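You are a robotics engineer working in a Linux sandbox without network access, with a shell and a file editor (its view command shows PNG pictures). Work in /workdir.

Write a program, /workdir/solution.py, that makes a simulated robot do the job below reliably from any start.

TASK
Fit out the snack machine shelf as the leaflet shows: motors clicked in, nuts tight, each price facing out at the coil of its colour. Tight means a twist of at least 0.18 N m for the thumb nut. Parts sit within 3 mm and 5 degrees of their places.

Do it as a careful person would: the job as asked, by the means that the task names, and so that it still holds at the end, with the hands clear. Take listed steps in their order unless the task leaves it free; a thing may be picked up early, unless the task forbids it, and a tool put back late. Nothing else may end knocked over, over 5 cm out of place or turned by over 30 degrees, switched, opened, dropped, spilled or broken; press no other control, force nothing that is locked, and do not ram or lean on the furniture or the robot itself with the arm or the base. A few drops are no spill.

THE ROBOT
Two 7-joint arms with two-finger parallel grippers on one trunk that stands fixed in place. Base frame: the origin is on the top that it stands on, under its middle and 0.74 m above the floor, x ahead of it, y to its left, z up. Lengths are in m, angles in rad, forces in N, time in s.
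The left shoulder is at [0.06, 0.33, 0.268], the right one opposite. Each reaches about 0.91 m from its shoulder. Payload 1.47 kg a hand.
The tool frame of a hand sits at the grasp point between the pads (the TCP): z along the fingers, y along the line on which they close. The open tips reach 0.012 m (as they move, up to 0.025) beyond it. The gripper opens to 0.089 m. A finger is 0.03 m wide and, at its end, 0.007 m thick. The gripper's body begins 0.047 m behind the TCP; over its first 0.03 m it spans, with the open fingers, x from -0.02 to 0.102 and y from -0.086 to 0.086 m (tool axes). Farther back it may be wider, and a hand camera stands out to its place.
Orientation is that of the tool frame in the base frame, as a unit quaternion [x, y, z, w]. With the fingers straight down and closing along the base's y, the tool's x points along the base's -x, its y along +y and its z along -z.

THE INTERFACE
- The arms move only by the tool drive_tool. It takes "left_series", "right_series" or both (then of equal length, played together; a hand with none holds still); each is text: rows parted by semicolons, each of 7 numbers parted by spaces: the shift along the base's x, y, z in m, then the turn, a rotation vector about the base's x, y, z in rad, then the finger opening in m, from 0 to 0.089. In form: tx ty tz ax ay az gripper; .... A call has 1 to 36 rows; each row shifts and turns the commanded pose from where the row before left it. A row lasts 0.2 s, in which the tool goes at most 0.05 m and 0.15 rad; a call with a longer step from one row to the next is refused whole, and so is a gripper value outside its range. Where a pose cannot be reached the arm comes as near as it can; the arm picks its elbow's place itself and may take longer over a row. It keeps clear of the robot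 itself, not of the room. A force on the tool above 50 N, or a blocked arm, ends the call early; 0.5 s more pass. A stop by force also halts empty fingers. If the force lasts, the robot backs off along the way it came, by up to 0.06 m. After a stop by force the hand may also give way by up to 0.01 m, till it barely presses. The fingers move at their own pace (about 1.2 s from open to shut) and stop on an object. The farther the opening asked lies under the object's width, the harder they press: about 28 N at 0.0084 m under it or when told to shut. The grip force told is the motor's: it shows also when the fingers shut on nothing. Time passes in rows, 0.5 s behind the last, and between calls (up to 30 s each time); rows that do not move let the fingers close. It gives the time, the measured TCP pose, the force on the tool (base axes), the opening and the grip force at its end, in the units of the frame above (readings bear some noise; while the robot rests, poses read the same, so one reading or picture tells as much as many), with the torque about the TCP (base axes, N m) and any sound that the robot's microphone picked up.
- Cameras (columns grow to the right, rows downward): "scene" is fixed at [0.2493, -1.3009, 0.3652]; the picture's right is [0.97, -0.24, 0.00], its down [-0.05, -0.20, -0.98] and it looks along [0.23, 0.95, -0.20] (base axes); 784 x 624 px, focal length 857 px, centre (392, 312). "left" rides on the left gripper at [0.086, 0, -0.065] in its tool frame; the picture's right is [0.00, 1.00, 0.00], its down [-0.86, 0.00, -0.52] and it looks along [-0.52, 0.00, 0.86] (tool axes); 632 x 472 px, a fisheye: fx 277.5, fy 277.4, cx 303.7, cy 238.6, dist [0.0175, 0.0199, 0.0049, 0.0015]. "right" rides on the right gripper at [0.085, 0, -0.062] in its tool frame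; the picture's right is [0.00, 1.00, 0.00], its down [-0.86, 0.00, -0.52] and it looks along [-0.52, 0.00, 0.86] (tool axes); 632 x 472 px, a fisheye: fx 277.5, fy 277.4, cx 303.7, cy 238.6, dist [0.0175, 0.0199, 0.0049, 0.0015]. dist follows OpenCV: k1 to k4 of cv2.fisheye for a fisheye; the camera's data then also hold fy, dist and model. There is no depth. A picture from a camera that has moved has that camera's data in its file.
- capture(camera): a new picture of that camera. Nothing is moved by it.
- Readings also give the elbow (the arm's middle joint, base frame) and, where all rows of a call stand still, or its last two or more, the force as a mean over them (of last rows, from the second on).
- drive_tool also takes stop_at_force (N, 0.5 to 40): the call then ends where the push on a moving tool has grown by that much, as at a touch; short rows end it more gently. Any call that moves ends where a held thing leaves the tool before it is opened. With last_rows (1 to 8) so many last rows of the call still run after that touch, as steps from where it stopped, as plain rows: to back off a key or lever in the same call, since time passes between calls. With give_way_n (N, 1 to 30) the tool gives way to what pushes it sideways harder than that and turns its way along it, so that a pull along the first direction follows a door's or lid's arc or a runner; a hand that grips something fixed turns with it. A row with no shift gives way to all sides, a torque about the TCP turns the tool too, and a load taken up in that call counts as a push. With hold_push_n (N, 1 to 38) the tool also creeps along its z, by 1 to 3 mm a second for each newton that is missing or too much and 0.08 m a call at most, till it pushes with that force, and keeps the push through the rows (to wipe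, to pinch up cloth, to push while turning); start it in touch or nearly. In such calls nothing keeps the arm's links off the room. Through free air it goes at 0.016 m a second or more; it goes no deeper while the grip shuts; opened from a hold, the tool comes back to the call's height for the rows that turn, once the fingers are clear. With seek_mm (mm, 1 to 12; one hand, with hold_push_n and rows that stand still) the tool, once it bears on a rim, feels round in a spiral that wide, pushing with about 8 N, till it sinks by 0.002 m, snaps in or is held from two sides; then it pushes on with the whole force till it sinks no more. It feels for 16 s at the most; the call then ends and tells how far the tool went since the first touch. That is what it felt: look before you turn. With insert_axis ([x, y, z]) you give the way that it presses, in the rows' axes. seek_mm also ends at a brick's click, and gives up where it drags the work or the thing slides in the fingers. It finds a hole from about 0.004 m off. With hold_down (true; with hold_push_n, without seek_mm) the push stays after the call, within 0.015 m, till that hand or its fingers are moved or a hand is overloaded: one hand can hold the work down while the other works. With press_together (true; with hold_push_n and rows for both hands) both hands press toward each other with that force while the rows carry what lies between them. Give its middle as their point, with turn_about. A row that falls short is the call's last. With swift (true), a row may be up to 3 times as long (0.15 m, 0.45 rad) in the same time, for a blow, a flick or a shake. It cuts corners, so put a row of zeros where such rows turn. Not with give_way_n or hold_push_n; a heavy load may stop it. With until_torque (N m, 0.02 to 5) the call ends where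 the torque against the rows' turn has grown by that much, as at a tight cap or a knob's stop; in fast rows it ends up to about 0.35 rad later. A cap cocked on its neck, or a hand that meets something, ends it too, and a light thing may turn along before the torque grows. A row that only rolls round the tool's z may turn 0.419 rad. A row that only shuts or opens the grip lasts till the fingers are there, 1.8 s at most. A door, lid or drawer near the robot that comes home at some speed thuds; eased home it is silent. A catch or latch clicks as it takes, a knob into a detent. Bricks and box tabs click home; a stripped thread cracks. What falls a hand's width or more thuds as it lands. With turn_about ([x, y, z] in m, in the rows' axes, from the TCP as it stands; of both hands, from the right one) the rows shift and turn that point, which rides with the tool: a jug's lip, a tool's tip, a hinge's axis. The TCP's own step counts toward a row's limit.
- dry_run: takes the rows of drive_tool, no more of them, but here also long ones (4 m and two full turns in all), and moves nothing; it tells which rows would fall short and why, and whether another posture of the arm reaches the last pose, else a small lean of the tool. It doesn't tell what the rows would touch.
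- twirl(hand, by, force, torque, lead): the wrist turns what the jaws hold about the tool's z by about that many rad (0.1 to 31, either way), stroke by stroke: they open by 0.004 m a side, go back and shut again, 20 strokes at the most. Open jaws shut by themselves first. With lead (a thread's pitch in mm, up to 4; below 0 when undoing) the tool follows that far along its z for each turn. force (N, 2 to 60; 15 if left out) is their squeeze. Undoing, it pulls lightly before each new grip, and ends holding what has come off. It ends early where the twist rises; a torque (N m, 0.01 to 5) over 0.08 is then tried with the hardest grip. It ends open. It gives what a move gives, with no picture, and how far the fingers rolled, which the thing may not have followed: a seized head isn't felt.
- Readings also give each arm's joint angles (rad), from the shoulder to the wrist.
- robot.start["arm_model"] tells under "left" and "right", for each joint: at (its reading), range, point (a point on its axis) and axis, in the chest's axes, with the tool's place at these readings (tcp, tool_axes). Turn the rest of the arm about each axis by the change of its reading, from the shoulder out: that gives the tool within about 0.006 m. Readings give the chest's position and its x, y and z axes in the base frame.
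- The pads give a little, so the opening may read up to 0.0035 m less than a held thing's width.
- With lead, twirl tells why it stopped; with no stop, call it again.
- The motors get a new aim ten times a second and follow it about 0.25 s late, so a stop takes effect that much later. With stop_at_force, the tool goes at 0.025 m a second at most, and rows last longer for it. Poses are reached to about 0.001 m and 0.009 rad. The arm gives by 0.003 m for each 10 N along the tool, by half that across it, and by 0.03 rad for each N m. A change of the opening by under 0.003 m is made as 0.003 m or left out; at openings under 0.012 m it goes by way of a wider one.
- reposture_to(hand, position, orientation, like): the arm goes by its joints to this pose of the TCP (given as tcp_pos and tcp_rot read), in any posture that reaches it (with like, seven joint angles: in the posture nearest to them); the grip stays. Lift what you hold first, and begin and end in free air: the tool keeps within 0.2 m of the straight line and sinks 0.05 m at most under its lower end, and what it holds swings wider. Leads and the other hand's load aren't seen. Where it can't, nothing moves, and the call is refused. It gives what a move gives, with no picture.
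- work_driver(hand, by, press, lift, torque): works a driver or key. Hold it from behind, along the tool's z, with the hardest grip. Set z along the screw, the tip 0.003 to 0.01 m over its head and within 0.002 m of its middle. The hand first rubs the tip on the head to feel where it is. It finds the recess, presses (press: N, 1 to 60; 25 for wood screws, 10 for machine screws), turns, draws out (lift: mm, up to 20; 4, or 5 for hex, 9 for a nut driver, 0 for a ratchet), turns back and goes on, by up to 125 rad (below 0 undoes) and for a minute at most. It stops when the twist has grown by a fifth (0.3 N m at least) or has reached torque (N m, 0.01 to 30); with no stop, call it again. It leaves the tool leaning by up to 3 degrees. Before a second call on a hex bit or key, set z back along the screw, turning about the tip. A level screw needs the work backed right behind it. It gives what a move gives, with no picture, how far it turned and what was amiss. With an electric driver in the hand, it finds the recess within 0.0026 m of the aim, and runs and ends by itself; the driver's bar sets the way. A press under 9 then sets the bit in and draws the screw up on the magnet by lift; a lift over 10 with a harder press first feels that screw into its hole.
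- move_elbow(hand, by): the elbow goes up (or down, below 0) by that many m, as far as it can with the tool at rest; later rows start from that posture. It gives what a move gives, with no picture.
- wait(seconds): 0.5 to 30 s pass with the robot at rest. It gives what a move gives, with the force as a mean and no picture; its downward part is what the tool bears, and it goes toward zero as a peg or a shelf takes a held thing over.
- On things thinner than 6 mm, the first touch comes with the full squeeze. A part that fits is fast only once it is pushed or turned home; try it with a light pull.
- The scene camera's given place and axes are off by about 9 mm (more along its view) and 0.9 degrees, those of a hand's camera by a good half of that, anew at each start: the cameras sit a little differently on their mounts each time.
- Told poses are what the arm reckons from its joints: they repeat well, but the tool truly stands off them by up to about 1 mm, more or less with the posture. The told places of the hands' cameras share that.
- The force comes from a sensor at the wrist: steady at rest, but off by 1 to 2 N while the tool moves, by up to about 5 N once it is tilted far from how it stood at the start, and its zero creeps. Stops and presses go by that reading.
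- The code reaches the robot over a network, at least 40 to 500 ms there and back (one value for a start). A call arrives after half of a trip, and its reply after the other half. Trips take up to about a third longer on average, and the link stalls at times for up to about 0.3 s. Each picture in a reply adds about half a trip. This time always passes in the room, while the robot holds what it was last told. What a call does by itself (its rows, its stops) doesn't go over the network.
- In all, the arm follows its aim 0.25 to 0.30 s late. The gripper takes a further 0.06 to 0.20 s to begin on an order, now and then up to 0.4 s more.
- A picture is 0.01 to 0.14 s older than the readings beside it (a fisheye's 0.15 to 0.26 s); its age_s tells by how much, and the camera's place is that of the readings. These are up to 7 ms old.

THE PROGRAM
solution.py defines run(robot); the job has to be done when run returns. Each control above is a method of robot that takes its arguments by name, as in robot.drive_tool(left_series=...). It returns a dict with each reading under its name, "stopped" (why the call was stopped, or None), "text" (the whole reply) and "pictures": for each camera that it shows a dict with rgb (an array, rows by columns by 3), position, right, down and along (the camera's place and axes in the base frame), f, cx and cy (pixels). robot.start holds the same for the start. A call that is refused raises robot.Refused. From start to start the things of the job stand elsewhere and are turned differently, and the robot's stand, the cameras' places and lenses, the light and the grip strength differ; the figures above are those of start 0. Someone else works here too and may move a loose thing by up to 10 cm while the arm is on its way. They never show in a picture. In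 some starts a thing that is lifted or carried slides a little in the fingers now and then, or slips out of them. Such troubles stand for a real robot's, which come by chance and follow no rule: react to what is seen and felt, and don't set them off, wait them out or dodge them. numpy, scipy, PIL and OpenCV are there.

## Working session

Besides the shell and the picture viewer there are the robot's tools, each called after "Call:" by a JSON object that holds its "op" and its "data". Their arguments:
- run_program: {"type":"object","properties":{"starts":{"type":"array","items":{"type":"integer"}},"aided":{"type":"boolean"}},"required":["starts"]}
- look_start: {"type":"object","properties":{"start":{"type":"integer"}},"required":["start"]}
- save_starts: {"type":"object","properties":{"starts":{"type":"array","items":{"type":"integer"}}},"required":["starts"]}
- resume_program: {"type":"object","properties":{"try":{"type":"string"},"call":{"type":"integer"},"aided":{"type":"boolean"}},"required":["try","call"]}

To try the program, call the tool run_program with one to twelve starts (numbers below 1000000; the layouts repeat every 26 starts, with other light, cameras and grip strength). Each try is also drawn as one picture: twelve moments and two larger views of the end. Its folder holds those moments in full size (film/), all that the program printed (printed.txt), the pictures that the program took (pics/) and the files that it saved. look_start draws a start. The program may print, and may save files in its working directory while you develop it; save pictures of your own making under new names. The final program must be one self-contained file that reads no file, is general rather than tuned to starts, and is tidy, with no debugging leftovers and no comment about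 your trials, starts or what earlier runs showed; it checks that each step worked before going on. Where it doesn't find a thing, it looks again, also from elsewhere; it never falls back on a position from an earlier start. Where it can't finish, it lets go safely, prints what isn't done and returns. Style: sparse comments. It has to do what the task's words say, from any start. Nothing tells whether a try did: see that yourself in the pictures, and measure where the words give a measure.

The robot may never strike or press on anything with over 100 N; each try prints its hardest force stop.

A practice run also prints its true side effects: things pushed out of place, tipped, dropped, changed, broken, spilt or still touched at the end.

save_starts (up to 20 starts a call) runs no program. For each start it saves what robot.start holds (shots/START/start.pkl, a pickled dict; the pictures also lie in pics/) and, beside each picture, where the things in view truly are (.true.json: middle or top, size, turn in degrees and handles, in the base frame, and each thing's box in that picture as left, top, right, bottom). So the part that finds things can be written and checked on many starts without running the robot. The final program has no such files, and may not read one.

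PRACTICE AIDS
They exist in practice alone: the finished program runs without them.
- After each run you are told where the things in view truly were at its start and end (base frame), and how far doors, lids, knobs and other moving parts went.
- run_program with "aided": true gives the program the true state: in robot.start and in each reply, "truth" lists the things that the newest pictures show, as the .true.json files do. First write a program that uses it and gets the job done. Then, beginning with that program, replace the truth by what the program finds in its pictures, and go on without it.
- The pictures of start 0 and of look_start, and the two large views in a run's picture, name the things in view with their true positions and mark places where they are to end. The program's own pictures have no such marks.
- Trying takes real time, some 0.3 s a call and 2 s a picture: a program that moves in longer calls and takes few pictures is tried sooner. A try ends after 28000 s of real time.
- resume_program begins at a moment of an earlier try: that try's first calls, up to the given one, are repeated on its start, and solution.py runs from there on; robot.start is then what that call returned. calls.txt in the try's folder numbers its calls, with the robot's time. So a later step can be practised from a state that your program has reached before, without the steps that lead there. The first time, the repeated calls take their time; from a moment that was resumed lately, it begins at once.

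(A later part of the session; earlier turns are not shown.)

```bash
cd /workdir && cat src/a_math.py src/b_shape.py src/c_kin.py src/d_parts.py
```

```text
"""Fit out the snack machine shelf: dividers, motors, coils, cover, thumb nuts, price tags."""
import functools
import itertools

import cv2
import numpy as np
from scipy.sparse.csgraph import dijkstra
from scipy.spatial import ConvexHull, cKDTree
from scipy.spatial.transform import Rotation

MM = 0.001
X, Y, Z = np.eye(3)


# ---------------------------------------------------------------- frames

def frame(rotation=np.eye(3), origin=(0, 0, 0)):
    T = np.eye(4)
    T[:3, :3] = rotation
    T[:3, 3] = origin
    return T


def shift(x=0.0, y=0.0, z=0.0):
    return frame(origin=(x, y, z))


def turn(axis, angle):
    return frame(Rotation.from_rotvec(np.asarray(axis, float) * angle).as_matrix())


def twist(v):
    return frame(Rotation.from_rotvec(v[3:]).as_matrix(), v[:3])


def untwist(T):
    return np.r_[T[:3, 3], Rotation.from_matrix(T[:3, :3]).as_rotvec()]


def inv(T):
    return frame(T[:3, :3].T, -T[:3, :3].T @ T[:3, 3])


def carry(T, points):
    return np.asarray(points, float) @ T[:3, :3].T + T[:3, 3]


def moved(T, by):
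    return shift(*by) @ T


def unit(v):
    v = np.asarray(v, float)
    return v / np.maximum(np.linalg.norm(v, axis=-1, keepdims=True), 1e-12)


def norm(v):
    return np.linalg.norm(v, axis=-1)


def wrap(angle):
    return (angle + np.pi) % (2 * np.pi) - np.pi


def heading(T):
    return np.arctan2(T[1, 0], T[0, 0])


def planar(x, y, yaw):
    return shift(x, y) @ turn(Z, yaw)


def hanging(position, yaw, lean=0.0):
    """Tool pose with the fingers down; the camera is on the side that yaw points to and rises with lean."""
    return shift(*position) @ turn(Z, yaw) @ turn(X, np.pi) @ turn(Y, lean)


# ---------------------------------------------------------------- shapes

class Solid:
    """A convex body, given by its corners in mm."""

    def __init__(self, corners, colour):
        self.corners, self.colour = np.array(corners, float) * MM, colour
        hull = ConvexHull(self.corners)
        self.triangles, self.normals = self.corners[hull.simplices], hull.equations[:, :3]
        first = np.unique(np.round(hull.equations, 6) + 0.0, axis=0, return_index=True)[1]
        self.planes = hull.equations[np.sort(first)]
        on = np.abs(self.corners @ self.planes[:, :3].T + self.planes[:, 3]) < 1e-7
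        self.edges = [(*np.flatnonzero(on[:, i] & on[:, j])[:2], i, j)
                      for i, j in itertools.combinations(range(len(self.planes)), 2)
                      if (on[:, i] & on[:, j]).sum() > 1]
        self.outline = np.vstack([np.linspace(self.corners[a], self.corners[b], 6) for a, b, _, _ in self.edges])


def box(xs, ys, zs, colour):
    return Solid(list(itertools.product(xs, ys, zs)), colour)


def prism(outline, axis, span, colour):
    return Solid([np.insert(np.array(p, float), axis, s) for s in span for p in outline], colour)


def ring(radius, count, centre=(0, 0), phase=0.0):
    angles = (np.arange(count) + phase) * 2 * np.pi / count
    return np.c_[np.cos(angles), np.sin(angles)] * radius + centre


class Shape:
    """Convex solids and a wire, sampled along their edges and over their faces."""

    def __init__(self, solids, step=3.0, wire=None, wire_radius=0.0):
        self.solids, self.step = solids, step * MM
        self.corners = np.vstack([s.corners for s in solids])
        self.planes = np.vstack([s.planes for s in solids])
        self.starts = np.cumsum([0] + [len(s.planes) for s in solids[:-1]])
        self.sample_edges(step * MM)
        self.sample_faces(2 * step * MM)
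        self.wire = np.zeros((0, 3)) if wire is None else wire * MM
        self.wire_runs = self.wire if wire is None else unit(np.gradient(wire, axis=0))
        self.wire_radius = wire_radius * MM
        self.cloud = np.vstack([self.corners, self.points, self.patches] + [
            self.wire + sense * self.wire_radius * side for sense in (1, -1) for side in (Y, np.cross(self.wire_runs, Y))])
        self.middle = (self.cloud.min(0) + self.cloud.max(0)) / 2
        self.radius = norm(self.cloud - self.middle).max()

    def sample_edges(self, step):
        rows, offset = [], 0
        for s in self.solids:
            for a, b, i, j in s.edges:
                length = norm(s.corners[a] - s.corners[b])
                count = int(round(length / step)) or int(length > 0.9 * MM)
                rows += [[a + offset, b + offset, (k + 0.5) / count, *s.planes[i, :3], *s.planes[j, :3]]
                         for k in range(count)]
            offset += len(s.corners)
        rows = np.array(rows)
        a, b = self.corners[rows[:, 0].astype(int)], self.corners[rows[:, 1].astype(int)]
        points, n1, n2 = a + (b - a) * rows[:, 2:3], rows[:, 3:6], rows[:, 6:9]
        bend = (n1 * n2).sum(1, keepdims=True)
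        out1, out2, e = unit(n2 - bend * n1), unit(n1 - bend * n2), 0.05 * MM
        flush = [self.inside(points + e * (out - n)) & ~self.inside(points + e * (out + n))
                 for out, n in ((out1, n1), (out2, n2))]
        buried = self.inside(points + e * (n1 - out1)) & self.inside(points + e * (n2 - out2))
        keep = ~(flush[0] | flush[1] | buried)
        self.rows, self.points, self.tangents = rows[keep, :3], points[keep], unit(b - a)[keep]
        self.sides, self.sharp = np.stack([n1, n2], 1)[keep], bend[keep, 0] < 0.8

    def sample_faces(self, step):
        random, found = np.random.default_rng(0), []
        for s in self.solids:
            sides = s.triangles[:, 1:] - s.triangles[:, :1]
            areas = norm(np.cross(sides[:, 0], sides[:, 1])) / 2
            count = int(areas.sum() / step ** 2) + 1
            pick = np.searchsorted(np.cumsum(areas), (np.arange(count) + 0.5) / count * areas.sum())
            points = np.einsum('nk,nkd->nd', random.dirichlet((1, 1, 1), count), s.triangles[pick])
            found.append(np.c_[points, s.normals[pick], np.full(count, s.colour)])
        found = np.vstack(found)
        found = found[~self.inside(found[:, :3] + 0.05 * MM * found[:, 3:6])]
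        self.patches, self.patch_normals, self.patch_colours = found[:, :3], found[:, 3:6], found[:, 6].astype(int)

    def gap(self, points):
        """A lower bound of the distance from each point to the solids; negative inside."""
        heights = points @ self.planes[:, :3].T + self.planes[:, 3]
        return np.maximum.reduceat(heights, self.starts, axis=1).min(1)

    def inside(self, points):
        return self.gap(points) < 0

    def hides(self, eye, points, grown=-0.06 * MM):
        near = self.planes[:, :3] @ eye + self.planes[:, 3] - grown
        far = points @ self.planes[:, :3].T + self.planes[:, 3] - grown
        cut = near / np.where(np.abs(near - far) < 1e-12, 1e-12, near - far)
        enter = np.where(near > 0, np.where(far > 0, 2.0, cut), 0.0)
        leave = np.where((near <= 0) & (far > 0), cut, 1.0)
        return (np.maximum.reduceat(enter, self.starts, axis=1) < np.minimum.reduceat(leave, self.starts, axis=1)).any(1)


# ---------------------------------------------------------------- arm kinematics

def spin(axis, angles):
    K = np.cross(np.eye(3), axis)
    return np.eye(3) + np.sin(angles)[:, None, None] * K + (1 - np.cos(angles))[:, None, None] * (K @ K)


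class Chain:
    def __init__(self, model, chest):
        self.at = np.array(model['at'])
        self.range = np.array(model['range'])
        self.points = carry(chest, model['point'])
        self.axes = unit(model['axis']) @ chest[:3, :3].T
        self.tool = chest @ frame(Rotation.from_matrix(np.array(model['tool_axes']).T).as_matrix(), model['tcp'])
        self.shoulder = self.points[0]
        self.sense = np.sign(self.axes[0, 2])

    def forward(self, q):
        q = np.atleast_2d(q) - self.at
        R, t = np.tile(np.eye(3), (len(q), 1, 1)), np.zeros((len(q), 3))
        points, axes = [], []
        for i in range(7):
            points.append(R @ self.points[i] + t)
            axes.append(R @ self.axes[i])
            R = R @ spin(self.axes[i], q[:, i])
            t = points[-1] - R @ self.points[i]
        T = np.tile(np.eye(4), (len(q), 1, 1))
        T[:, :3, :3] = R @ self.tool[:3, :3]
        T[:, :3, 3] = R @ self.tool[:3, 3] + t
        return T, np.stack(points, 1), np.stack(axes, 1)

    def settle(self, goals, q, rounds=30):
        """Newton steps toward the goals with the elbow's swing (third joint) held."""
        q, free = np.array(q, float), [0, 1, 3, 4, 5, 6]
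        for _ in range(rounds):
            T, points, axes = self.forward(q)
            swing = Rotation.from_matrix(goals[:, :3, :3] @ T[:, :3, :3].transpose(0, 2, 1)).as_rotvec()
            error = np.c_[goals[:, :3, 3] - T[:, :3, 3], 0.2 * swing]
            miss = norm(error)
            if miss.max() < 1e-5:
                break
            J = np.concatenate([np.cross(axes, T[:, None, :3, 3] - points), 0.2 * axes], 2)[:, free]
            step = np.linalg.solve(J @ J.transpose(0, 2, 1) + 1e-4 * np.eye(6), J @ error[..., None])[..., 0]
            q[:, free] += step / np.maximum(1, np.abs(step).max(1, keepdims=True) / 0.4)
        return q, miss < 5e-4

    def seeds(self, goals, swing, wrist):
        reach = goals[:, :3, 3] - 0.2 * goals[:, :3, 2] - self.shoulder
        azimuth = np.arctan2(reach[:, 1], reach[:, 0])
        far = np.clip(np.hypot(reach[:, 0], reach[:, 1]), 0.2, 0.75)
        q = np.zeros((len(goals), 7))
        q[:, 0] = self.sense * azimuth - swing * 0.8
        q[:, 1], q[:, 2], q[:, 3] = 2.6 * far - 1.15, swing, 3.4 - 2.6 * far
        q[:, 4], q[:, 5] = wrist, 1.0
        rest = self.forward(q)[0][:, :3, :3].transpose(0, 2, 1) @ goals[:, :3, :3]
        q[:, 6] = self.sense * np.arctan2(rest[:, 1, 0] - rest[:, 0, 1], rest[:, 0, 0] + rest[:, 1, 1])
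        return q

    def room(self, q):
        return np.minimum(q - self.range[:, 0], self.range[:, 1] - q)



# ---------------------------------------------------------------- the parts (mm)

WOOD, DARK, BLACK, GREY, STEEL, WHITE, IVORY, BLUE, RED, YELLOW, GREEN = range(11)
UNSEEN = 255
LANES = {RED: -72, YELLOW: 0, GREEN: 72}
TURNS = {RED: 4, YELLOW: 5, GREEN: 7}
NAMES = {RED: 'red', YELLOW: 'yellow', GREEN: 'green'}
FLOOR, STUD_Y, POST_TOP, POCKET_Y = 5.8, 101.9, 63.5, -120.4


def tip(opening):
    """How far the finger tips reach beyond the TCP."""
    return (np.sqrt(55 ** 2 - (opening / MM / 2 - 9) ** 2) - 30.5) * MM


def hand_boxes(opening):
    o, t = opening / MM / 2, tip(opening) / MM
    finger = [((-15.6, 15.6), (o, o + 7), (t - 39, t - 2)), ((-13.6, 13.6), (o, o + 7), (t - 2, t)),
              ((-7.7, 7.7), (o, o + 14), (t - 39, t - 7.3)),
              ((-17, 17), (max(o - 16, 0), o + 22), (-50, t - 37)), ((-12, 12), (0, o + 36), (-60, min(t - 50, -36)))]
    body = [((-22, 22), (-64 - 0.55 * o, 64 + 0.55 * o), (-82, -45)), ((-42, 42), (-55, 55), (-160, -75)),
            ((20, 105), (-19, 19), (-135, -44)), ((-66, -20), (-26, 26), (-135, -86))]
    return np.array(finger + [(x, (-y[1], -y[0]), z) for x, y, z in finger] + body) * MM


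def finger_shape(opening):
    o, t = opening / MM / 2, tip(opening) / MM
    plate = [(s * x, z) for s in (1, -1) for x, z in ((13.6, t), (15.6, t - 2), (15.6, t - 39))]
    return Shape([solid for s in (1, -1) for solid in (
        prism(plate, 1, (s * (o + 0.2), s * (o + 7)), BLACK),
        box((-7.7, 7.7), (s * (o + 7), s * (o + 13.9)), (t - 39, t - 7.3), BLACK))], 2.0)


class Grasp:
    def __init__(self, pose, width, gapes, cost, firm):
        self.pose, self.width, self.gapes, self.cost, self.firm = pose, width * MM, np.array(gapes) * MM, cost, firm


def pinches(point, across, toward, leans, width, depth, spares=(20, 12, 7), cost=0.0, firm=False):
    """Grasps that close along across at a point, their tips depth beyond it. Firm ones may fit the part."""
    found = []
    for lean, sense in itertools.product(np.radians(leans), (1, -1)):
        axes = np.c_[np.cross(sense * across, toward), sense * across, toward]
        pose = shift(*np.array(point) * MM) @ turn(across, lean) @ frame(axes)
        found.append(Grasp(pose @ shift(0, 0, depth * MM - tip(width * MM)), width,
                           [np.clip(width + s, 12.5, 88) for s in spares], cost + firm * 2 * abs(lean), firm))
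    return found


def resting(shape, down):
    T = frame(Rotation.align_vectors([-Z], [down])[0].as_matrix())
    return moved(T, (0, 0, -carry(T, shape.corners)[:, 2].min()))


def centred(shape, rest):
    return moved(rest, carry(rest, shape.middle) * (-1, -1, 0))


def turns_about(point, axes, angles):
    centre = shift(*np.array(point) * MM)
    return [centre @ turn(axis, angle) @ inv(centre) for axis in axes for angle in np.radians(angles)]


class Kind:
    """A shape with the ways it can lie, be held and be mistaken. The rise takes it clear of its seat."""

    def __init__(self, name, colour, shape, downs=(-Z,), grasps=(), twins=(0.0,), rise=0.0, mixups=()):
        self.name, self.colour, self.shape, self.grasps, self.rise = name, colour, shape, list(grasps), rise * MM
        self.rests = [resting(shape, np.array(down, float)) for down in downs]
        self.twins, self.mixups = [turn(Z, angle) for angle in twins], list(mixups)
        self.hull = shape.cloud[ConvexHull(shape.cloud).vertices]
        self.bounds = np.stack([shape.cloud.min(0), shape.cloud.max(0)], 1)
        marked = shape.patches[shape.patch_colours == colour]
        self.mark, self.mark_size = marked.mean(0), np.sort(np.ptp(marked, axis=0))[1] * 0.6

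    def foot(self, pose):
        return carry(pose, self.shape.corners)[:, 2].min()


def shelf_kind():
    solids = [box((-108.2, 108.2), (-126, 123), (0, FLOOR), DARK), box((-108.2, 108.2), (123, 126), (0, 17), DARK),
              box((-108.2, 108.2), (-126, -114.4), (FLOOR, 9.1), DARK),
              box((-108.2, 108.2), (71.9, 75.9), (FLOOR, 23.2), DARK)]
    solids += [box(xs, (71.9, 75.9), (23.2, 37.2), DARK) for xs in ((-108.2, -78), (-66, -6), (6, 66), (78, 108.2))]
    for s in (1, -1):
        solids.append(box((s * 108.2, s * 111), (-126, 123), (0, 37), DARK))
        for x in LANES.values():
            edge = POCKET_Y + s * 5.8
            solids += [
                prism(ring(2.8, 8, (x + s * 12, 103.8)), 2, (FLOOR, 13), STEEL),
                prism([(x + s * u, z) for u, z in ((26.5, 9.1), (26.5, 20.2), (24.6, 20.2), (23.5, 17.7), (23.5, 9.1))],
                      1, (-126, -114.4), DARK),
                prism([(edge - s * v, z) for v, z in ((0, 9.1), (0, 20.2), (1.8, 20.2), (2.9, 17.7), (2.9, 9.1))],
                      0, (x - 26.5, x + 26.5), DARK)]
        for x, ys in itertools.product((-36, 36), ((-110.45, -102.4), (64, 71.9))):
            cheek = ((5.35, FLOOR), (5.35, 29.1), (3.8, 29.1), (2.46, 25.4), (2.46, FLOOR))
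            solids.append(prism([(x + s * u, z) for u, z in cheek], 1, ys, DARK))
        solids += [prism(ring(7, 6, (s * 36, STUD_Y), 0.5), 2, (FLOOR, POST_TOP), STEEL),
                   prism(ring(2.8, 12, (s * 36, STUD_Y)), 2, (POST_TOP, 76), STEEL),
                   box((s * 30.65, s * 41.35), (-114.1, -110.45), (FLOOR, 29.1), DARK)]
    return Kind('shelf', DARK, Shape(solids), mixups=turns_about((0, 0, 0), [Z], (90, 180, 270)))


def divider_kind():
    outline = [(-90.25, 0), (-90.25, 35.5), (-66.25, 56), (90.25, 56), (90.25, 0)]
    grasps = []
    for y in (0, -25, 25, -50, 50, 70):
        grasps += pinches((0, y, 45), X, -Z, (0, -15, 15, -30, 30), 4, 11, cost=abs(y) / 25, firm=True)
    for y in (0, -25, 25, -48, 48, 70):
        grasps += pinches((0, y, 28), Z, X, (0, 180), 56, 1.6, cost=abs(y) / 50)
        grasps += pinches((0, y, 8), X, Z, (0,), 4, 8, cost=1 + abs(y) / 50)
    grasps += pinches((0, 82, 28), X, -Y, (0,), 4, 8, cost=2.0) + pinches((0, -82, 20), X, Y, (0,), 4, 8, cost=2.0)
    return Kind('divider', GREY, Shape([prism(outline, 0, (-2, 2), GREY)]), (-Z, X, -X), grasps, rise=26,
                mixups=turns_about((0, 0, 28), np.eye(3), [180]))


def motor_kind():
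    solids = [box((-20, 20), (-15, 12), (0, 11), BLUE), box((-19.8, 19.8), (-11.8, 11.8), (11, 56.8), BLUE),
              box((-17, 17), (-9, 9), (56.8, 57.1), WHITE), box((-14, 14), (-27, -11.8), (11, 19), IVORY)]
    solids += [prism([(s * x, z) for x, z in ((14, 19), (14, 44), (5.9, 44), (4.4, 41), (4.4, 19))],
                     1, (-27, -11.8), IVORY) for s in (1, -1)]
    around = range(0, 360, 15)
    grasps = pinches((0, 0, 51), Y, -Z, (0,), 24, 5.5, firm=True)
    grasps += pinches((0, 0, 30), X, -Z, around, 40, 8, (24, 14, 8))
    grasps += pinches((0, 0, 44), X, -Z, around, 40, 8, (24, 14, 8), cost=0.6)
    grasps += pinches((0, -7.5, 28), Y, -Z, around, 39, 4, (24, 14, 8), cost=0.8)
    grasps += pinches((0, 0, 28.5), Z, X, range(0, 360, 30), 57, 6, cost=1.0)
    grasps += pinches((0, 0, 53), Y, -Z, (-12, 12), 24, 4.5, cost=2.0, firm=True)
    grasps += pinches((0, -7, 32), X, -Z, (30, 45, 60), 40, 8, (24, 14, 8), cost=0.3)
    return Kind('motor', BLUE, Shape(solids, 2.0), (-Z, -Y, Y, X, -X, Z), grasps, rise=14,
                mixups=turns_about((0, 0, 28.5), np.eye(3), [180]))


def coil_kind(colour):
    pitch = 160 / TURNS[colour]

    def wire(t):
        angle = 2 * np.pi * (t + 0.75)
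        return np.stack([25.5 * np.cos(angle), -4 - pitch * t, 27.2 + 25.5 * np.sin(angle)], -1)

    solids = [prism(ring(29.39, 8, (0, 27.2), 0.5), 1, (-6, 6), colour), box((-4, 4), (6, 28), (22.2, 32.2), colour)]
    grasps = []
    for t in np.arange(0.5, TURNS[colour], 1 / 24):
        point = wire(t)
        inward = unit(np.array([0, point[1], 27.2]) - point)
        if abs(point[1] + 58) < 34:
            across = unit(np.cross(wire(t + 1e-3) - wire(t - 1e-3), inward))
            firm = inward[2] < -0.85
            cost = abs(point[1] + 58) / 15 + firm * 3 * abs(inward[0])
            grasps += pinches(point, across, inward, (0,), 4, min(pitch / 4.6, 6.5), (min(pitch - 14.5, 14), 6), cost, firm)
    helix = wire(np.linspace(0.1, TURNS[colour], 44 * TURNS[colour]))
    downs = [(np.sin(a), 0, -np.cos(a)) for a in np.arange(8) * np.pi / 4]
    return Kind(NAMES[colour] + ' coil', colour, Shape(solids, 2.5, helix, 2.0), downs, grasps, rise=30,
                mixups=turns_about((0, 0, 27.2), [Y], range(45, 360, 45)))


def cover_kind():
    solids = [box((-104, 104), (-24, 24), (0, 2.6), STEEL), box((-4, 4), (-18, 18), (2.6, 21), BLACK)]
    solids += [prism(ring(3.9, 8, (x, 0)), 2, (2.6, 2.8), STEEL) for x in (-36, 36)]
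    grasps = pinches((0, 0, 13), X, -Z, (0,), 8, 8, firm=True)
    grasps += pinches((0, 0, 16), X, -Z, (-15, 15, -30, 30), 8, 5, firm=True)
    grasps += pinches((0, 0, 16), Y, -Z, (0, -15, 15, -30, 30), 36, 5, cost=1.5, firm=True)
    for x in (-25, 25):
        grasps += pinches((x, 0, 1.3), Y, Z, (0, -30, 30), 48, 5, cost=1.0)
    return Kind('cover', STEEL, Shape(solids), (-Z, (0.19, 0, 1), (0, 0.7, 1)), grasps, (0, np.pi), rise=16)


def nut_kind():
    solids = [prism(ring(12.2, 24), 2, (4, 16), BLACK), prism(ring(8, 16), 2, (0, 4), BLACK)]
    grasps = []
    for angle in np.radians(range(0, 180, 30)):
        across = np.array([np.cos(angle), np.sin(angle), 0])
        grasps += pinches((0, 0, 10), across, -Z, (0,), 24, 5, firm=True)
        grasps += pinches((0, 0, 9), across, -Z, (-35, 35), 24, 0) + pinches((0, 0, 7.8), across, -Z, (-145, 145), 24, 0)
    return Kind('thumb nut', BLACK, Shape(solids, 2.0), (-Z, Z, X), grasps, np.arange(12) * np.pi / 6, rise=8,
                mixups=turns_about((0, 0, 8), [X], [180]))


def tag_kind(colour):
    solids = [box((-23, 23), (-2.4, 2.4), (0, 32), colour), box((-18, 18), (-2.6, -2.4), (14, 29), WHITE)]
    grasps = pinches((0, 0, 25), Y, -Z, (0,), 4.8, 6, firm=True)
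    grasps += pinches((0, 0, 27), Y, -Z, (-20, 20), 4.8, 5, firm=True)
    grasps += pinches((0, 0, 10), X, Y, (0, 180), 46, 2) + pinches((0, 0, 16), Z, Y, (0, 180), 32, 2, cost=1.0)
    for point, toward in (((0, 0, 6), Z), ((17, 0, 16), -X), ((-17, 0, 16), X)):
        grasps += pinches(point, Y, toward, (0,), 4.8, 5, cost=1.0)
    return Kind(NAMES[colour] + ' price tag', colour, Shape(solids, 2.0), (-Z, -Y, Y), grasps, rise=13,
                mixups=turns_about((0, 0, 16), np.eye(3), [180]))


@functools.lru_cache(12)
def hand_kind(millimetres):
    return Kind('hand', UNSEEN, Shape([box(*b, UNSEEN) for b in hand_boxes(millimetres * MM) / MM], 6.0))


SHELF, DIVIDER, MOTOR, COVER, NUT = shelf_kind(), divider_kind(), motor_kind(), cover_kind(), nut_kind()
COILS = {colour: coil_kind(colour) for colour in LANES}
TAGS = {colour: tag_kind(colour) for colour in LANES}
LEAFLET = Kind('leaflet', WHITE, Shape([prism([(-96.5, 1), (53.5, 264.4), (55, 263.4), (-95, 0)], 0, (-210, 210), WHITE),
                                        box((-210, 210), (-90, 96.5), (-3, 2), STEEL)], 6.0))
LEAFLET.rests = [np.eye(4)]
THIN = (DIVIDER, *TAGS.values())
RACK = Kind('rack', WOOD, Shape([box((-42, 42), (-60, 60), (0, 4), WOOD)]
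                                + [box((-42, 42), (y - 6, y + 6), (4, 22), WOOD) for y in (-50, 50)]))
HOLDER = Kind('holder', WOOD, Shape([box((-30, 30), (-72, 72), (0, 4), WOOD)]
                                    + [box((-26, 26), (y - 5.5, y + 5.5), (4, 15), WOOD) for y in (-55, 0, 55)]))
FULL_RACK = Kind('rack of dividers', GREY, Shape(RACK.shape.solids + [
    Solid(DIVIDER.shape.corners / MM + (x, 0, 8), GREY) for x in (-22, 22)]), mixups=[turn(Z, np.pi)])
PERCH = {DIVIDER: 8, **dict.fromkeys(TAGS.values(), 5)}
SLOTS = {RACK: np.array([(x, 0, 8) for x in (-22, 22)]) * MM, HOLDER: np.array([(0, y, 5) for y in (-55, 0, 55)]) * MM}
COLUMN = Kind('column', WHITE, Shape([prism(ring(radius, 12), 2, zs, WHITE) for radius, zs in (
    (65, (0, 14)), (49, (14, 200)), (72, (200, 330)))] + [box((-95, -40), (-15, 15), (20, 60), WHITE)], 6.0))
MAST = Kind('mast', BLACK, Shape([
    prism(ring(47, 12), 2, (0, 60), BLACK), box((-128, 80), (-28, 28), (60, 116), BLACK),
    prism([(-24, 116), (24, 116), (-20, 800), (-130, 800)], 1, (-21, 21), BLACK)], 6.0))


class Thing:
    """A part at a pose in the base frame or, while an arm holds it, in that arm's tool frame."""

    def __init__(self, kind, pose):
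        self.kind, self.pose = kind, pose
        self.arm = self.seat = None
        self.lost = self.tilted = self.checked = False
        self.haunts, self.failures, self.refits = [], {}, 0

    @property
    def middle(self):
        return carry(self.pose, self.kind.shape.middle)

    @property
    def placed(self):
        return self.pose if self.arm is None else self.arm.pose @ self.pose

    @property
    def cloud(self):
        return carry(self.placed, self.kind.shape.cloud)
```

```bash
cd /workdir && cat src/e_arm.py
```

```text
# ---------------------------------------------------------------- arms

class Snag(Exception):
    """A step did not go as planned."""


class Refusal(Snag):
    """The robot would not do it, and nothing moved."""


BALL = np.array([unit(v) for v in itertools.product((-1, 0, 1), repeat=3) if any(v)])
LINK_RADII = np.array([55, 50, 65, 65, 66, 54, 54, 54, 54, 50, 46, 46, 48, 60, 58, 50]) * MM
BERTH = 0.175, 0.21  # the least and the safe distance of a wrist from the other arm's column and upper arm
STRIDES = np.array([0.7, 0.6, 0.7, 0.7, 1.0, 1.0, 1.8])  # over longer ones the robot may pick a way of its own
RISES = np.array([0, 0.012, 0.024, 0.036, 0.05, 0.07, 0.09, 0.12, 0.16, 0.2, 0.25, 0.3])


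def corners_of(boxes):
    return np.concatenate([boxes[:, [0, 1, 2], pick] for pick in itertools.product((0, 1), repeat=3)])


def boxes_gap(boxes, points, most=0.03):
    """The least distance from any of the boxes to any of the points, which are given as three rows."""
    boxes = boxes.astype(np.float32)
    for axis in range(3):
        points = points[:, (points[axis] > boxes[:, axis, 0].min() - most) & (points[axis] < boxes[:, axis, 1].max() + most)]
    squares = sum(np.maximum(np.maximum(boxes[:, axis, :1] - points[axis], points[axis] - boxes[:, axis, 1:]), 0) ** 2
                  for axis in range(3))
    return float(squares.min(initial=most ** 2)) ** 0.5


def between(start, end, reach, swing=0.13):
    """Poses along a straight move, at most reach and swing apart."""
    step, roll = end[:3, 3] - start[:3, 3], untwist(end @ inv(start))[3:]
    count = int(max(1, np.ceil(norm(step) / reach), np.ceil(norm(roll) / swing)))
    return [frame(Rotation.from_rotvec(roll * s).as_matrix() @ start[:3, :3], start[:3, 3] + step * s)
            for s in np.arange(1, count + 1) / count]


def thinned(poses):
    """As few of some closely spaced poses as will do for rows."""
    rows = [poses[0]]
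    for T, ahead in zip(poses[1:], poses[2:]):
        step = untwist(inv(rows[-1]) @ ahead)
        if norm(step[:3]) > 0.036 or norm(step[3:]) > 0.14:
            rows += between(rows[-1], T, 0.045, 0.145)
    return rows + between(rows[-1], poses[-1], 0.045, 0.145)


def alike(q0, q1):
    """Whether the arm gets from one posture to the other by itself, with no swing of its elbow or flip of its wrist."""
    return abs(q0[2] - q1[2]) < 0.5 and abs(q0[4] - q1[4]) < 1.2 and min(q0[5], q1[5]) > 0.25


def shortest(joints, places, firsts, lasts, clear, tries):
    """The cheapest chain of postures whose legs prove clear. The first ones may begin it and the next end it, at a cost."""
    a, b, count = len(firsts), len(firsts) + len(lasts), len(joints)
    costs = np.zeros((count + 2, count + 2))
    costs[:count, :count] = 0.1 + norm(places[:, None] - places) + 0.1 * norm(joints[:, None] - joints)
    costs[:, :a] = costs[a:b] = 0
    costs[count, :a], costs[a:b, count + 1] = np.add(firsts, 0.1), np.add(lasts, 0.1)
    proven = set()
    for _ in range(tries):
        before, chain = dijkstra(costs, indices=count, return_predecessors=True)[1], [count + 1]
        while chain[0] >= 0 and chain[0] != count:
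            chain.insert(0, before[chain[0]])
        if chain[0] < 0:
            break
        for leg in zip(chain[1:-2], chain[2:-1]):
            if leg not in proven and not clear(*joints[list(leg)]):
                costs[leg] = 0
                break
            proven.add(leg)
        else:
            return list(joints[chain[1:-1]])
    return None


class Surroundings:
    """What an arm has to keep clear of: points on things, the table top and the walls."""

    def __init__(self, points, column, floor, walls, posts):
        self.points, self.floor, self.walls = np.vstack([points, column]).T.astype(np.float32, 'C'), floor, walls
        self.tree, self.posts = cKDTree(points), posts

    def berth(self, centres):
        wrist = np.concatenate([centres[:, -3:], 2 * centres[:, -1:] - centres[:, -2:-1]], 1)
        return norm(wrist[:, :, None] - self.posts).min((1, 2))

    def room_gap(self, points):
        return (self.walls[:, 2] - points[:, :2] @ self.walls[:, :2].T).min(initial=1.0)

    def gap(self, T, boxes, hull, most):
        hull, back = carry(T, hull), inv(T).astype(np.float32)
        gap = min(hull[:, 2].min() - self.floor, self.room_gap(hull))
        return gap if gap < 0 else min(gap, boxes_gap(boxes, back[:3, :3] @ self.points + back[:3, 3:], most))

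    def hand_gap(self, T, opening, most=0.03):
        boxes = hand_boxes(opening)
        return self.gap(T, boxes, corners_of(boxes), most)

    def load_gap(self, T, kind, most=0.03):
        return self.gap(T, kind.bounds[None], kind.hull, most)

    def links_gap(self, centres):
        gaps = np.minimum(self.tree.query(centres, distance_upper_bound=0.2)[0], centres[..., 2] - self.floor)
        walls = (self.walls[:, 2] - centres[..., :2] @ self.walls[:, :2].T).min(-1, initial=1.0)
        return (np.minimum(gaps, walls) - LINK_RADII).min(-1)


class Arm:
    def __init__(self, robot, state, name):
        self.robot, self.state, self.name = robot, state, name
        self.chain = Chain(state['arm_model'][name], frame(np.array(state['chest axes']).T, state['chest position']))
        self.aim, self.jaw, self.load = self.pose, min(self.read('opening'), 0.089), None
        self.column, self.camera, self.sounds = Thing(COLUMN, shift(*self.chain.shoulder[:2])), None, ''

    def read(self, key):
        return np.array(self.state[f'{self.name}_{key}'], float)

    @property
    def pose(self):
        return frame(Rotation.from_quat(self.read('tcp_rot')).as_matrix(), self.read('tcp_pos'))

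    @property
    def joints(self):
        return self.read('joint angles')

    @property
    def hand(self):
        return Thing(hand_kind(int(round(self.read('opening') / MM))), self.pose)

    def posts(self, q=None):
        """Points along the column and, given a posture, the upper arm."""
        column = np.linspace(self.chain.shoulder * (1, 1, 0), self.chain.shoulder, 8)
        return column if q is None else np.vstack([column, np.linspace(column[-1], self.chain.forward(q)[1][0, 3], 8)])

    def links(self, q):
        """The centres of balls that cover the arm; the last three are its wrist."""
        T, points, axes = self.chain.forward(q)
        shoulder, elbow, wrist, flange = points[:, 0], points[:, 3], points[:, 5], T[:, :3, 3] - 0.165 * T[:, :3, 2]
        upper = [shoulder + (points[:, 2] - shoulder) * along + axes[:, 1] * aside
                 for along, aside in ((0, 0.052), (0.3, 0.04), (0.45, 0), (0.8, 0))]
        inward = -self.chain.sense * axes[:, 4]
        bend = wrist + inward * 0.265
        fore = [elbow + (bend - elbow) * along - axes[:, 3] * aside
                for along, aside in ((0, 0), (0, 0.064), (0.5, 0.062), (1, 0.055), (1, 0))]
        fore += [wrist + inward * back - axes[:, 5] * aside for back, aside in ((0.19, 0), (0.13, 0.015), (0.07, 0.05), (0, 0.042))]
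        return np.stack(upper + fore + [wrist, flange - 0.075 * T[:, :3, 2], flange], 1)

    def cloud(self, q):
        balls = self.links(q)[0][:, None] + LINK_RADII[:, None, None] * BALL
        boxes = hand_boxes(self.read('opening'))
        hand = boxes.mean(2)[:, None] + np.ptp(boxes, axis=2)[:, None] / 2 * np.sign(BALL)
        return np.vstack([balls.reshape(-1, 3), carry(self.chain.forward(q)[0][0], hand.reshape(-1, 3))])

    def postures(self, goals, around=None):
        """The handiest joint angles for each tool pose and their cost, which is infinite out of reach."""
        goals = np.array(goals).reshape(-1, 4, 4)
        best, costs = np.zeros((len(goals), 7)), np.full(len(goals), np.inf)
        for swing, wrist in ((0, 0), (0, 1.3), (0, -1.3), (0.5, 0), (-0.5, 0), (0.85, 0.7), (-0.85, -0.7)):
            pending = np.flatnonzero(costs > 0.5 + 2 * abs(swing))
            if len(pending):
                q, found = self.chain.settle(goals[pending], self.chain.seeds(goals[pending], swing, wrist), 18)
                q[:, [0, 4, 6]] = wrap(q[:, [0, 4, 6]])
                gap = around.links_gap(self.links(q)) if around else 1.0
                cost = np.where(found & (gap > 0.012), self.strain(q) + 3 * np.exp(-np.abs(gap) / 0.025), np.inf)
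                better = cost < costs[pending]
                best[pending[better]], costs[pending[better]] = q[better], cost[better]
        return best, costs

    def nearby(self, goal, q):
        """The joint angles for a tool pose in the same posture as q, if there are any."""
        q, found = self.chain.settle(goal[None], q[None])
        return q[0] if found[0] and self.strain(q)[0] < np.inf else None

    def strain(self, q):
        room = self.chain.room(q)
        tight = np.maximum(1 - room / (0.3, 0.3, 0.3, 0.2, 0.5, 0.3, 0.55), 0)
        cost = (4 * (tight ** 2).sum(1) + 2 * np.abs(q[:, 2]) + 2 * q[:, 2] ** 2 + 0.3 * q[:, 4] ** 2
                + 4 * np.exp(-(q[:, 5] / 0.25) ** 2) + 2 * (q[:, 5] < 0) + 3 * np.maximum(1 - q[:, 3], 0))
        return np.where(room.min(1) > 0.05, cost, np.inf)

    def path(self, q0, q1):
        """Closely spaced joint angles from one posture to another, and the tool's poses there."""
        places = self.chain.forward(np.linspace(q0, q1, 5))[0][:, :3, 3]
        joints = np.linspace(q0, q1, int(max(norm(np.diff(places, axis=0)).sum() / 0.011, np.abs(q1 - q0).max() / 0.07)) + 2)
        return joints, self.chain.forward(joints)[0]

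    def vias(self, q0, q1, level):
        """Postures scattered about the way between two others, and about the first if that is cramped."""
        random, count = np.random.default_rng(0), 150
        shares = np.clip(random.uniform((0, -0.7, -0.7), (1, 1.7, 1.7), (count, 3)), 0, 1)
        seeds, scatter = q0 + (q1 - q0) * shares[:, (0, 1, 1, 1, 1, 1, 2)], random.uniform(0.2, 1, count)
        seeds[:, 6] += scatter * random.normal(0, 0.6, count)
        poses = self.chain.forward(seeds)[0]
        outward = poses[:, :2, 3] - self.chain.shoulder[:2]
        radius = np.abs(norm(outward) + scatter * random.normal(-0.04, 0.08, count) - 0.17) + 0.17
        poses[:, :2, 3] = self.chain.shoulder[:2] + unit(outward) * radius[:, None]
        poses[:, 2, 3] = level + 0.3 * random.uniform(0.3, 1, count) ** 2
        joints, found = self.chain.settle(poses, seeds, 12)
        joints = np.vstack([joints[found], q0 + random.normal(0, 0.45, (count * (self.strain(q0[None])[0] > 8), 7))])
        return joints[self.chain.room(joints).min(1) > 0.1]

    def route(self, around, start, q0, goal, q1, opening, load=None):
        """Postures along a short clear way, the first above the start and the last above the goal.

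        The load is a kind and its pose in the hand."""
        ends = np.array([start[:3, 3], goal[:3, 3]])
        margin = 0.016 + 0.05 * load[0].shape.radius if load and alike(q0, q1) else 0.022
        elbow_room = min(0.005, around.links_gap(self.links(q0))[0] - 0.003)
        berth = min(BERTH[1], around.berth(self.links([q0, q1])).min() - 0.006)

        def roomy(joints):
            centres = self.links(joints)
            return (around.links_gap(centres) > elbow_room) & (around.berth(centres) > berth)

        def free(T):
            need = min(margin, 0.002 + 0.5 * norm(ends - T[:3, 3]).min())
            return (around.hand_gap(T, opening, 1.01 * need) > need
                    and (not load or around.load_gap(T @ load[1], load[0], 1.01 * need) > need))

        def clear(a, b):
            joints, poses = self.path(a, b)
            return all(free(poses[i]) for i in np.argsort((np.arange(len(poses)) * 0.382 + 0.5) % 1)) and roomy(joints).all()

        def above(T, q):
            joints, found = self.chain.settle(np.array([moved(T, rise * Z) for rise in RISES]), np.tile(q, (len(RISES), 1)))
            found = found & (self.chain.room(joints).min(1) > 0.01) & roomy(joints) | (RISES == 0)
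            return [(q, rise) for q, rise, reached in zip(joints, RISES, np.cumprod(found)) if reached and free(moved(T, rise * Z))]

        firsts, lasts = above(start, q0), above(goal, q1)
        for wide in (False, True) if firsts and lasts else ():
            if wide:
                firsts, lasts, margin = firsts[::3], lasts[::3], min(margin, 0.016)
            nodes = [q for q, _ in firsts + lasts]
            if wide:
                vias = self.vias(q0, q1, ends[:, 2].min())
                vias = vias[roomy(vias)]
                nodes += [q for q, T in zip(vias, self.chain.forward(vias)[0]) if free(T)]
            found = shortest(np.array(nodes), self.chain.forward(nodes)[0][:, :3, 3],
                             [rise for _, rise in firsts], [rise for _, rise in lasts], clear, 500 if wide else 70)
            if found:
                return found
        return None

    def call(self, control, **arguments):
        try:
            self.state.update({'heard': None, **getattr(self.robot, control)(**arguments)})
        except self.robot.Refused as refusal:
            raise Refusal(refusal) from None
        self.sounds += self.state['heard'] or ''
        return self.state['stopped']

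    def drive(self, poses, jaw=None, **options):
        """Plays tool poses as rows and tells why the call stopped, if it did."""
        self.jaw = self.jaw if jaw is None else jaw
        stopped = None
        for first in range(0, len(poses), 36):
            rows = []
            for T in poses[first:first + 36]:
                rows.append([*(T[:3, 3] - self.aim[:3, 3]), *untwist(T @ inv(self.aim))[3:], self.jaw])
                self.aim = T
            series = '; '.join(' '.join(f'{v:.5f}' for v in row) for row in rows)
            stopped = self.call('drive_tool', **{self.name + '_series': series}, **options)
            if stopped:
                break
        self.catch_up(stopped or 'hold_push_n' in options)
        return stopped

    def catch_up(self, fully):
        lag = untwist(inv(self.aim) @ self.pose)
        if fully:
            self.aim = self.pose
        elif norm(self.read('wrist_force')) < 5:
            self.aim = self.aim @ twist(lag * (1 if norm(lag[:3]) > 0.0035 or norm(lag[3:]) > 0.035 else 0.15))

    def follow(self, poses, jaw=None):
        for _ in range(2):
            stopped = self.drive(poses, jaw)
            miss = untwist(inv(poses[-1]) @ self.pose)
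            if stopped:
                raise Snag(stopped)
            if norm(miss[:3]) < 0.004 and norm(miss[3:]) < 0.04:
                return
            if norm(miss[:3]) > 0.012:
                break
            poses = between(self.aim, poses[-1], 0.005)
        raise Snag('the arm fell short')

    def glide(self, goal, reach=0.03, jaw=None):
        self.follow(between(self.aim, goal, reach), jaw)

    def feel(self, goals, force, reach=0.004):
        """Moves through the goals until it touches something, and tells whether it did."""
        stopped = self.drive([T for a, b in zip([self.aim, *goals], goals) for T in between(a, b, reach)], stop_at_force=force)
        if stopped and 'force' not in stopped:
            raise Snag(stopped)
        return bool(stopped)

    def close_in(self, goal, way, last, force, beyond=0.0):
        """Feels its way to the goal, making up for its lag before the last stretch; tells how far short it stopped."""
        if not self.feel([moved(goal, -way * max(last + 0.006, 0.7 * (goal - self.aim)[:3, 3] @ way)), moved(goal, -way * (last + 0.004))], force):
            aim = goal @ inv(self.pose) @ self.aim
            self.feel([moved(aim, -way * last), moved(aim, way * beyond)], force, 0.002)
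        return (goal - self.pose)[:3, 3] @ way

    def set_jaw(self, opening):
        self.drive([self.aim], opening)

    def way(self, around, goal, q, opening):
        return self.route(around, self.aim, self.joints, goal, q, opening, self.load and (self.load.kind, self.load.pose))

    def travel(self, around, goal, q, jaw=None):
        knots = None if q is None else self.way(around, goal, q, max(jaw or 0, self.read('opening')))
        if knots is None:
            raise Snag('no clear way')
        tops = self.chain.forward(knots)[0]
        by_rows, rows = self.load and alike(self.joints, q), between(self.aim, tops[0], 0.025)
        for first, last in zip(knots, knots[1:]):
            by_joints = not by_rows and np.abs(last - first).max() > 0.35
            stops = np.linspace(first, last, 2 + int(by_joints * (np.abs(last - first) / STRIDES).max()))
            for a, b in zip(stops, stops[1:]):
                poses = self.path(a, b)[1]
                if by_joints:
                    if rows and norm(untwist(inv(self.aim) @ rows[-1]) * (1, 1, 1, 0.1, 0.1, 0.1)) > 0.003:
                        self.follow(rows)
                    rows = []
                    if self.reposture(poses[-1], b):
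                        continue
                rows += thinned(poses)
        self.follow(rows + [tops[-1]] + between(tops[-1], goal, 0.025), jaw)

    def reposture(self, goal, q):
        try:
            stopped = self.call('reposture_to', hand=self.name, position=goal[:3, 3].tolist(), like=q.tolist(),
                                orientation=Rotation.from_matrix(goal[:3, :3]).as_quat().tolist())
        except Refusal:
            return False
        self.aim = goal
        self.catch_up(stopped)
        if stopped:
            raise Snag(stopped)
        return True
```

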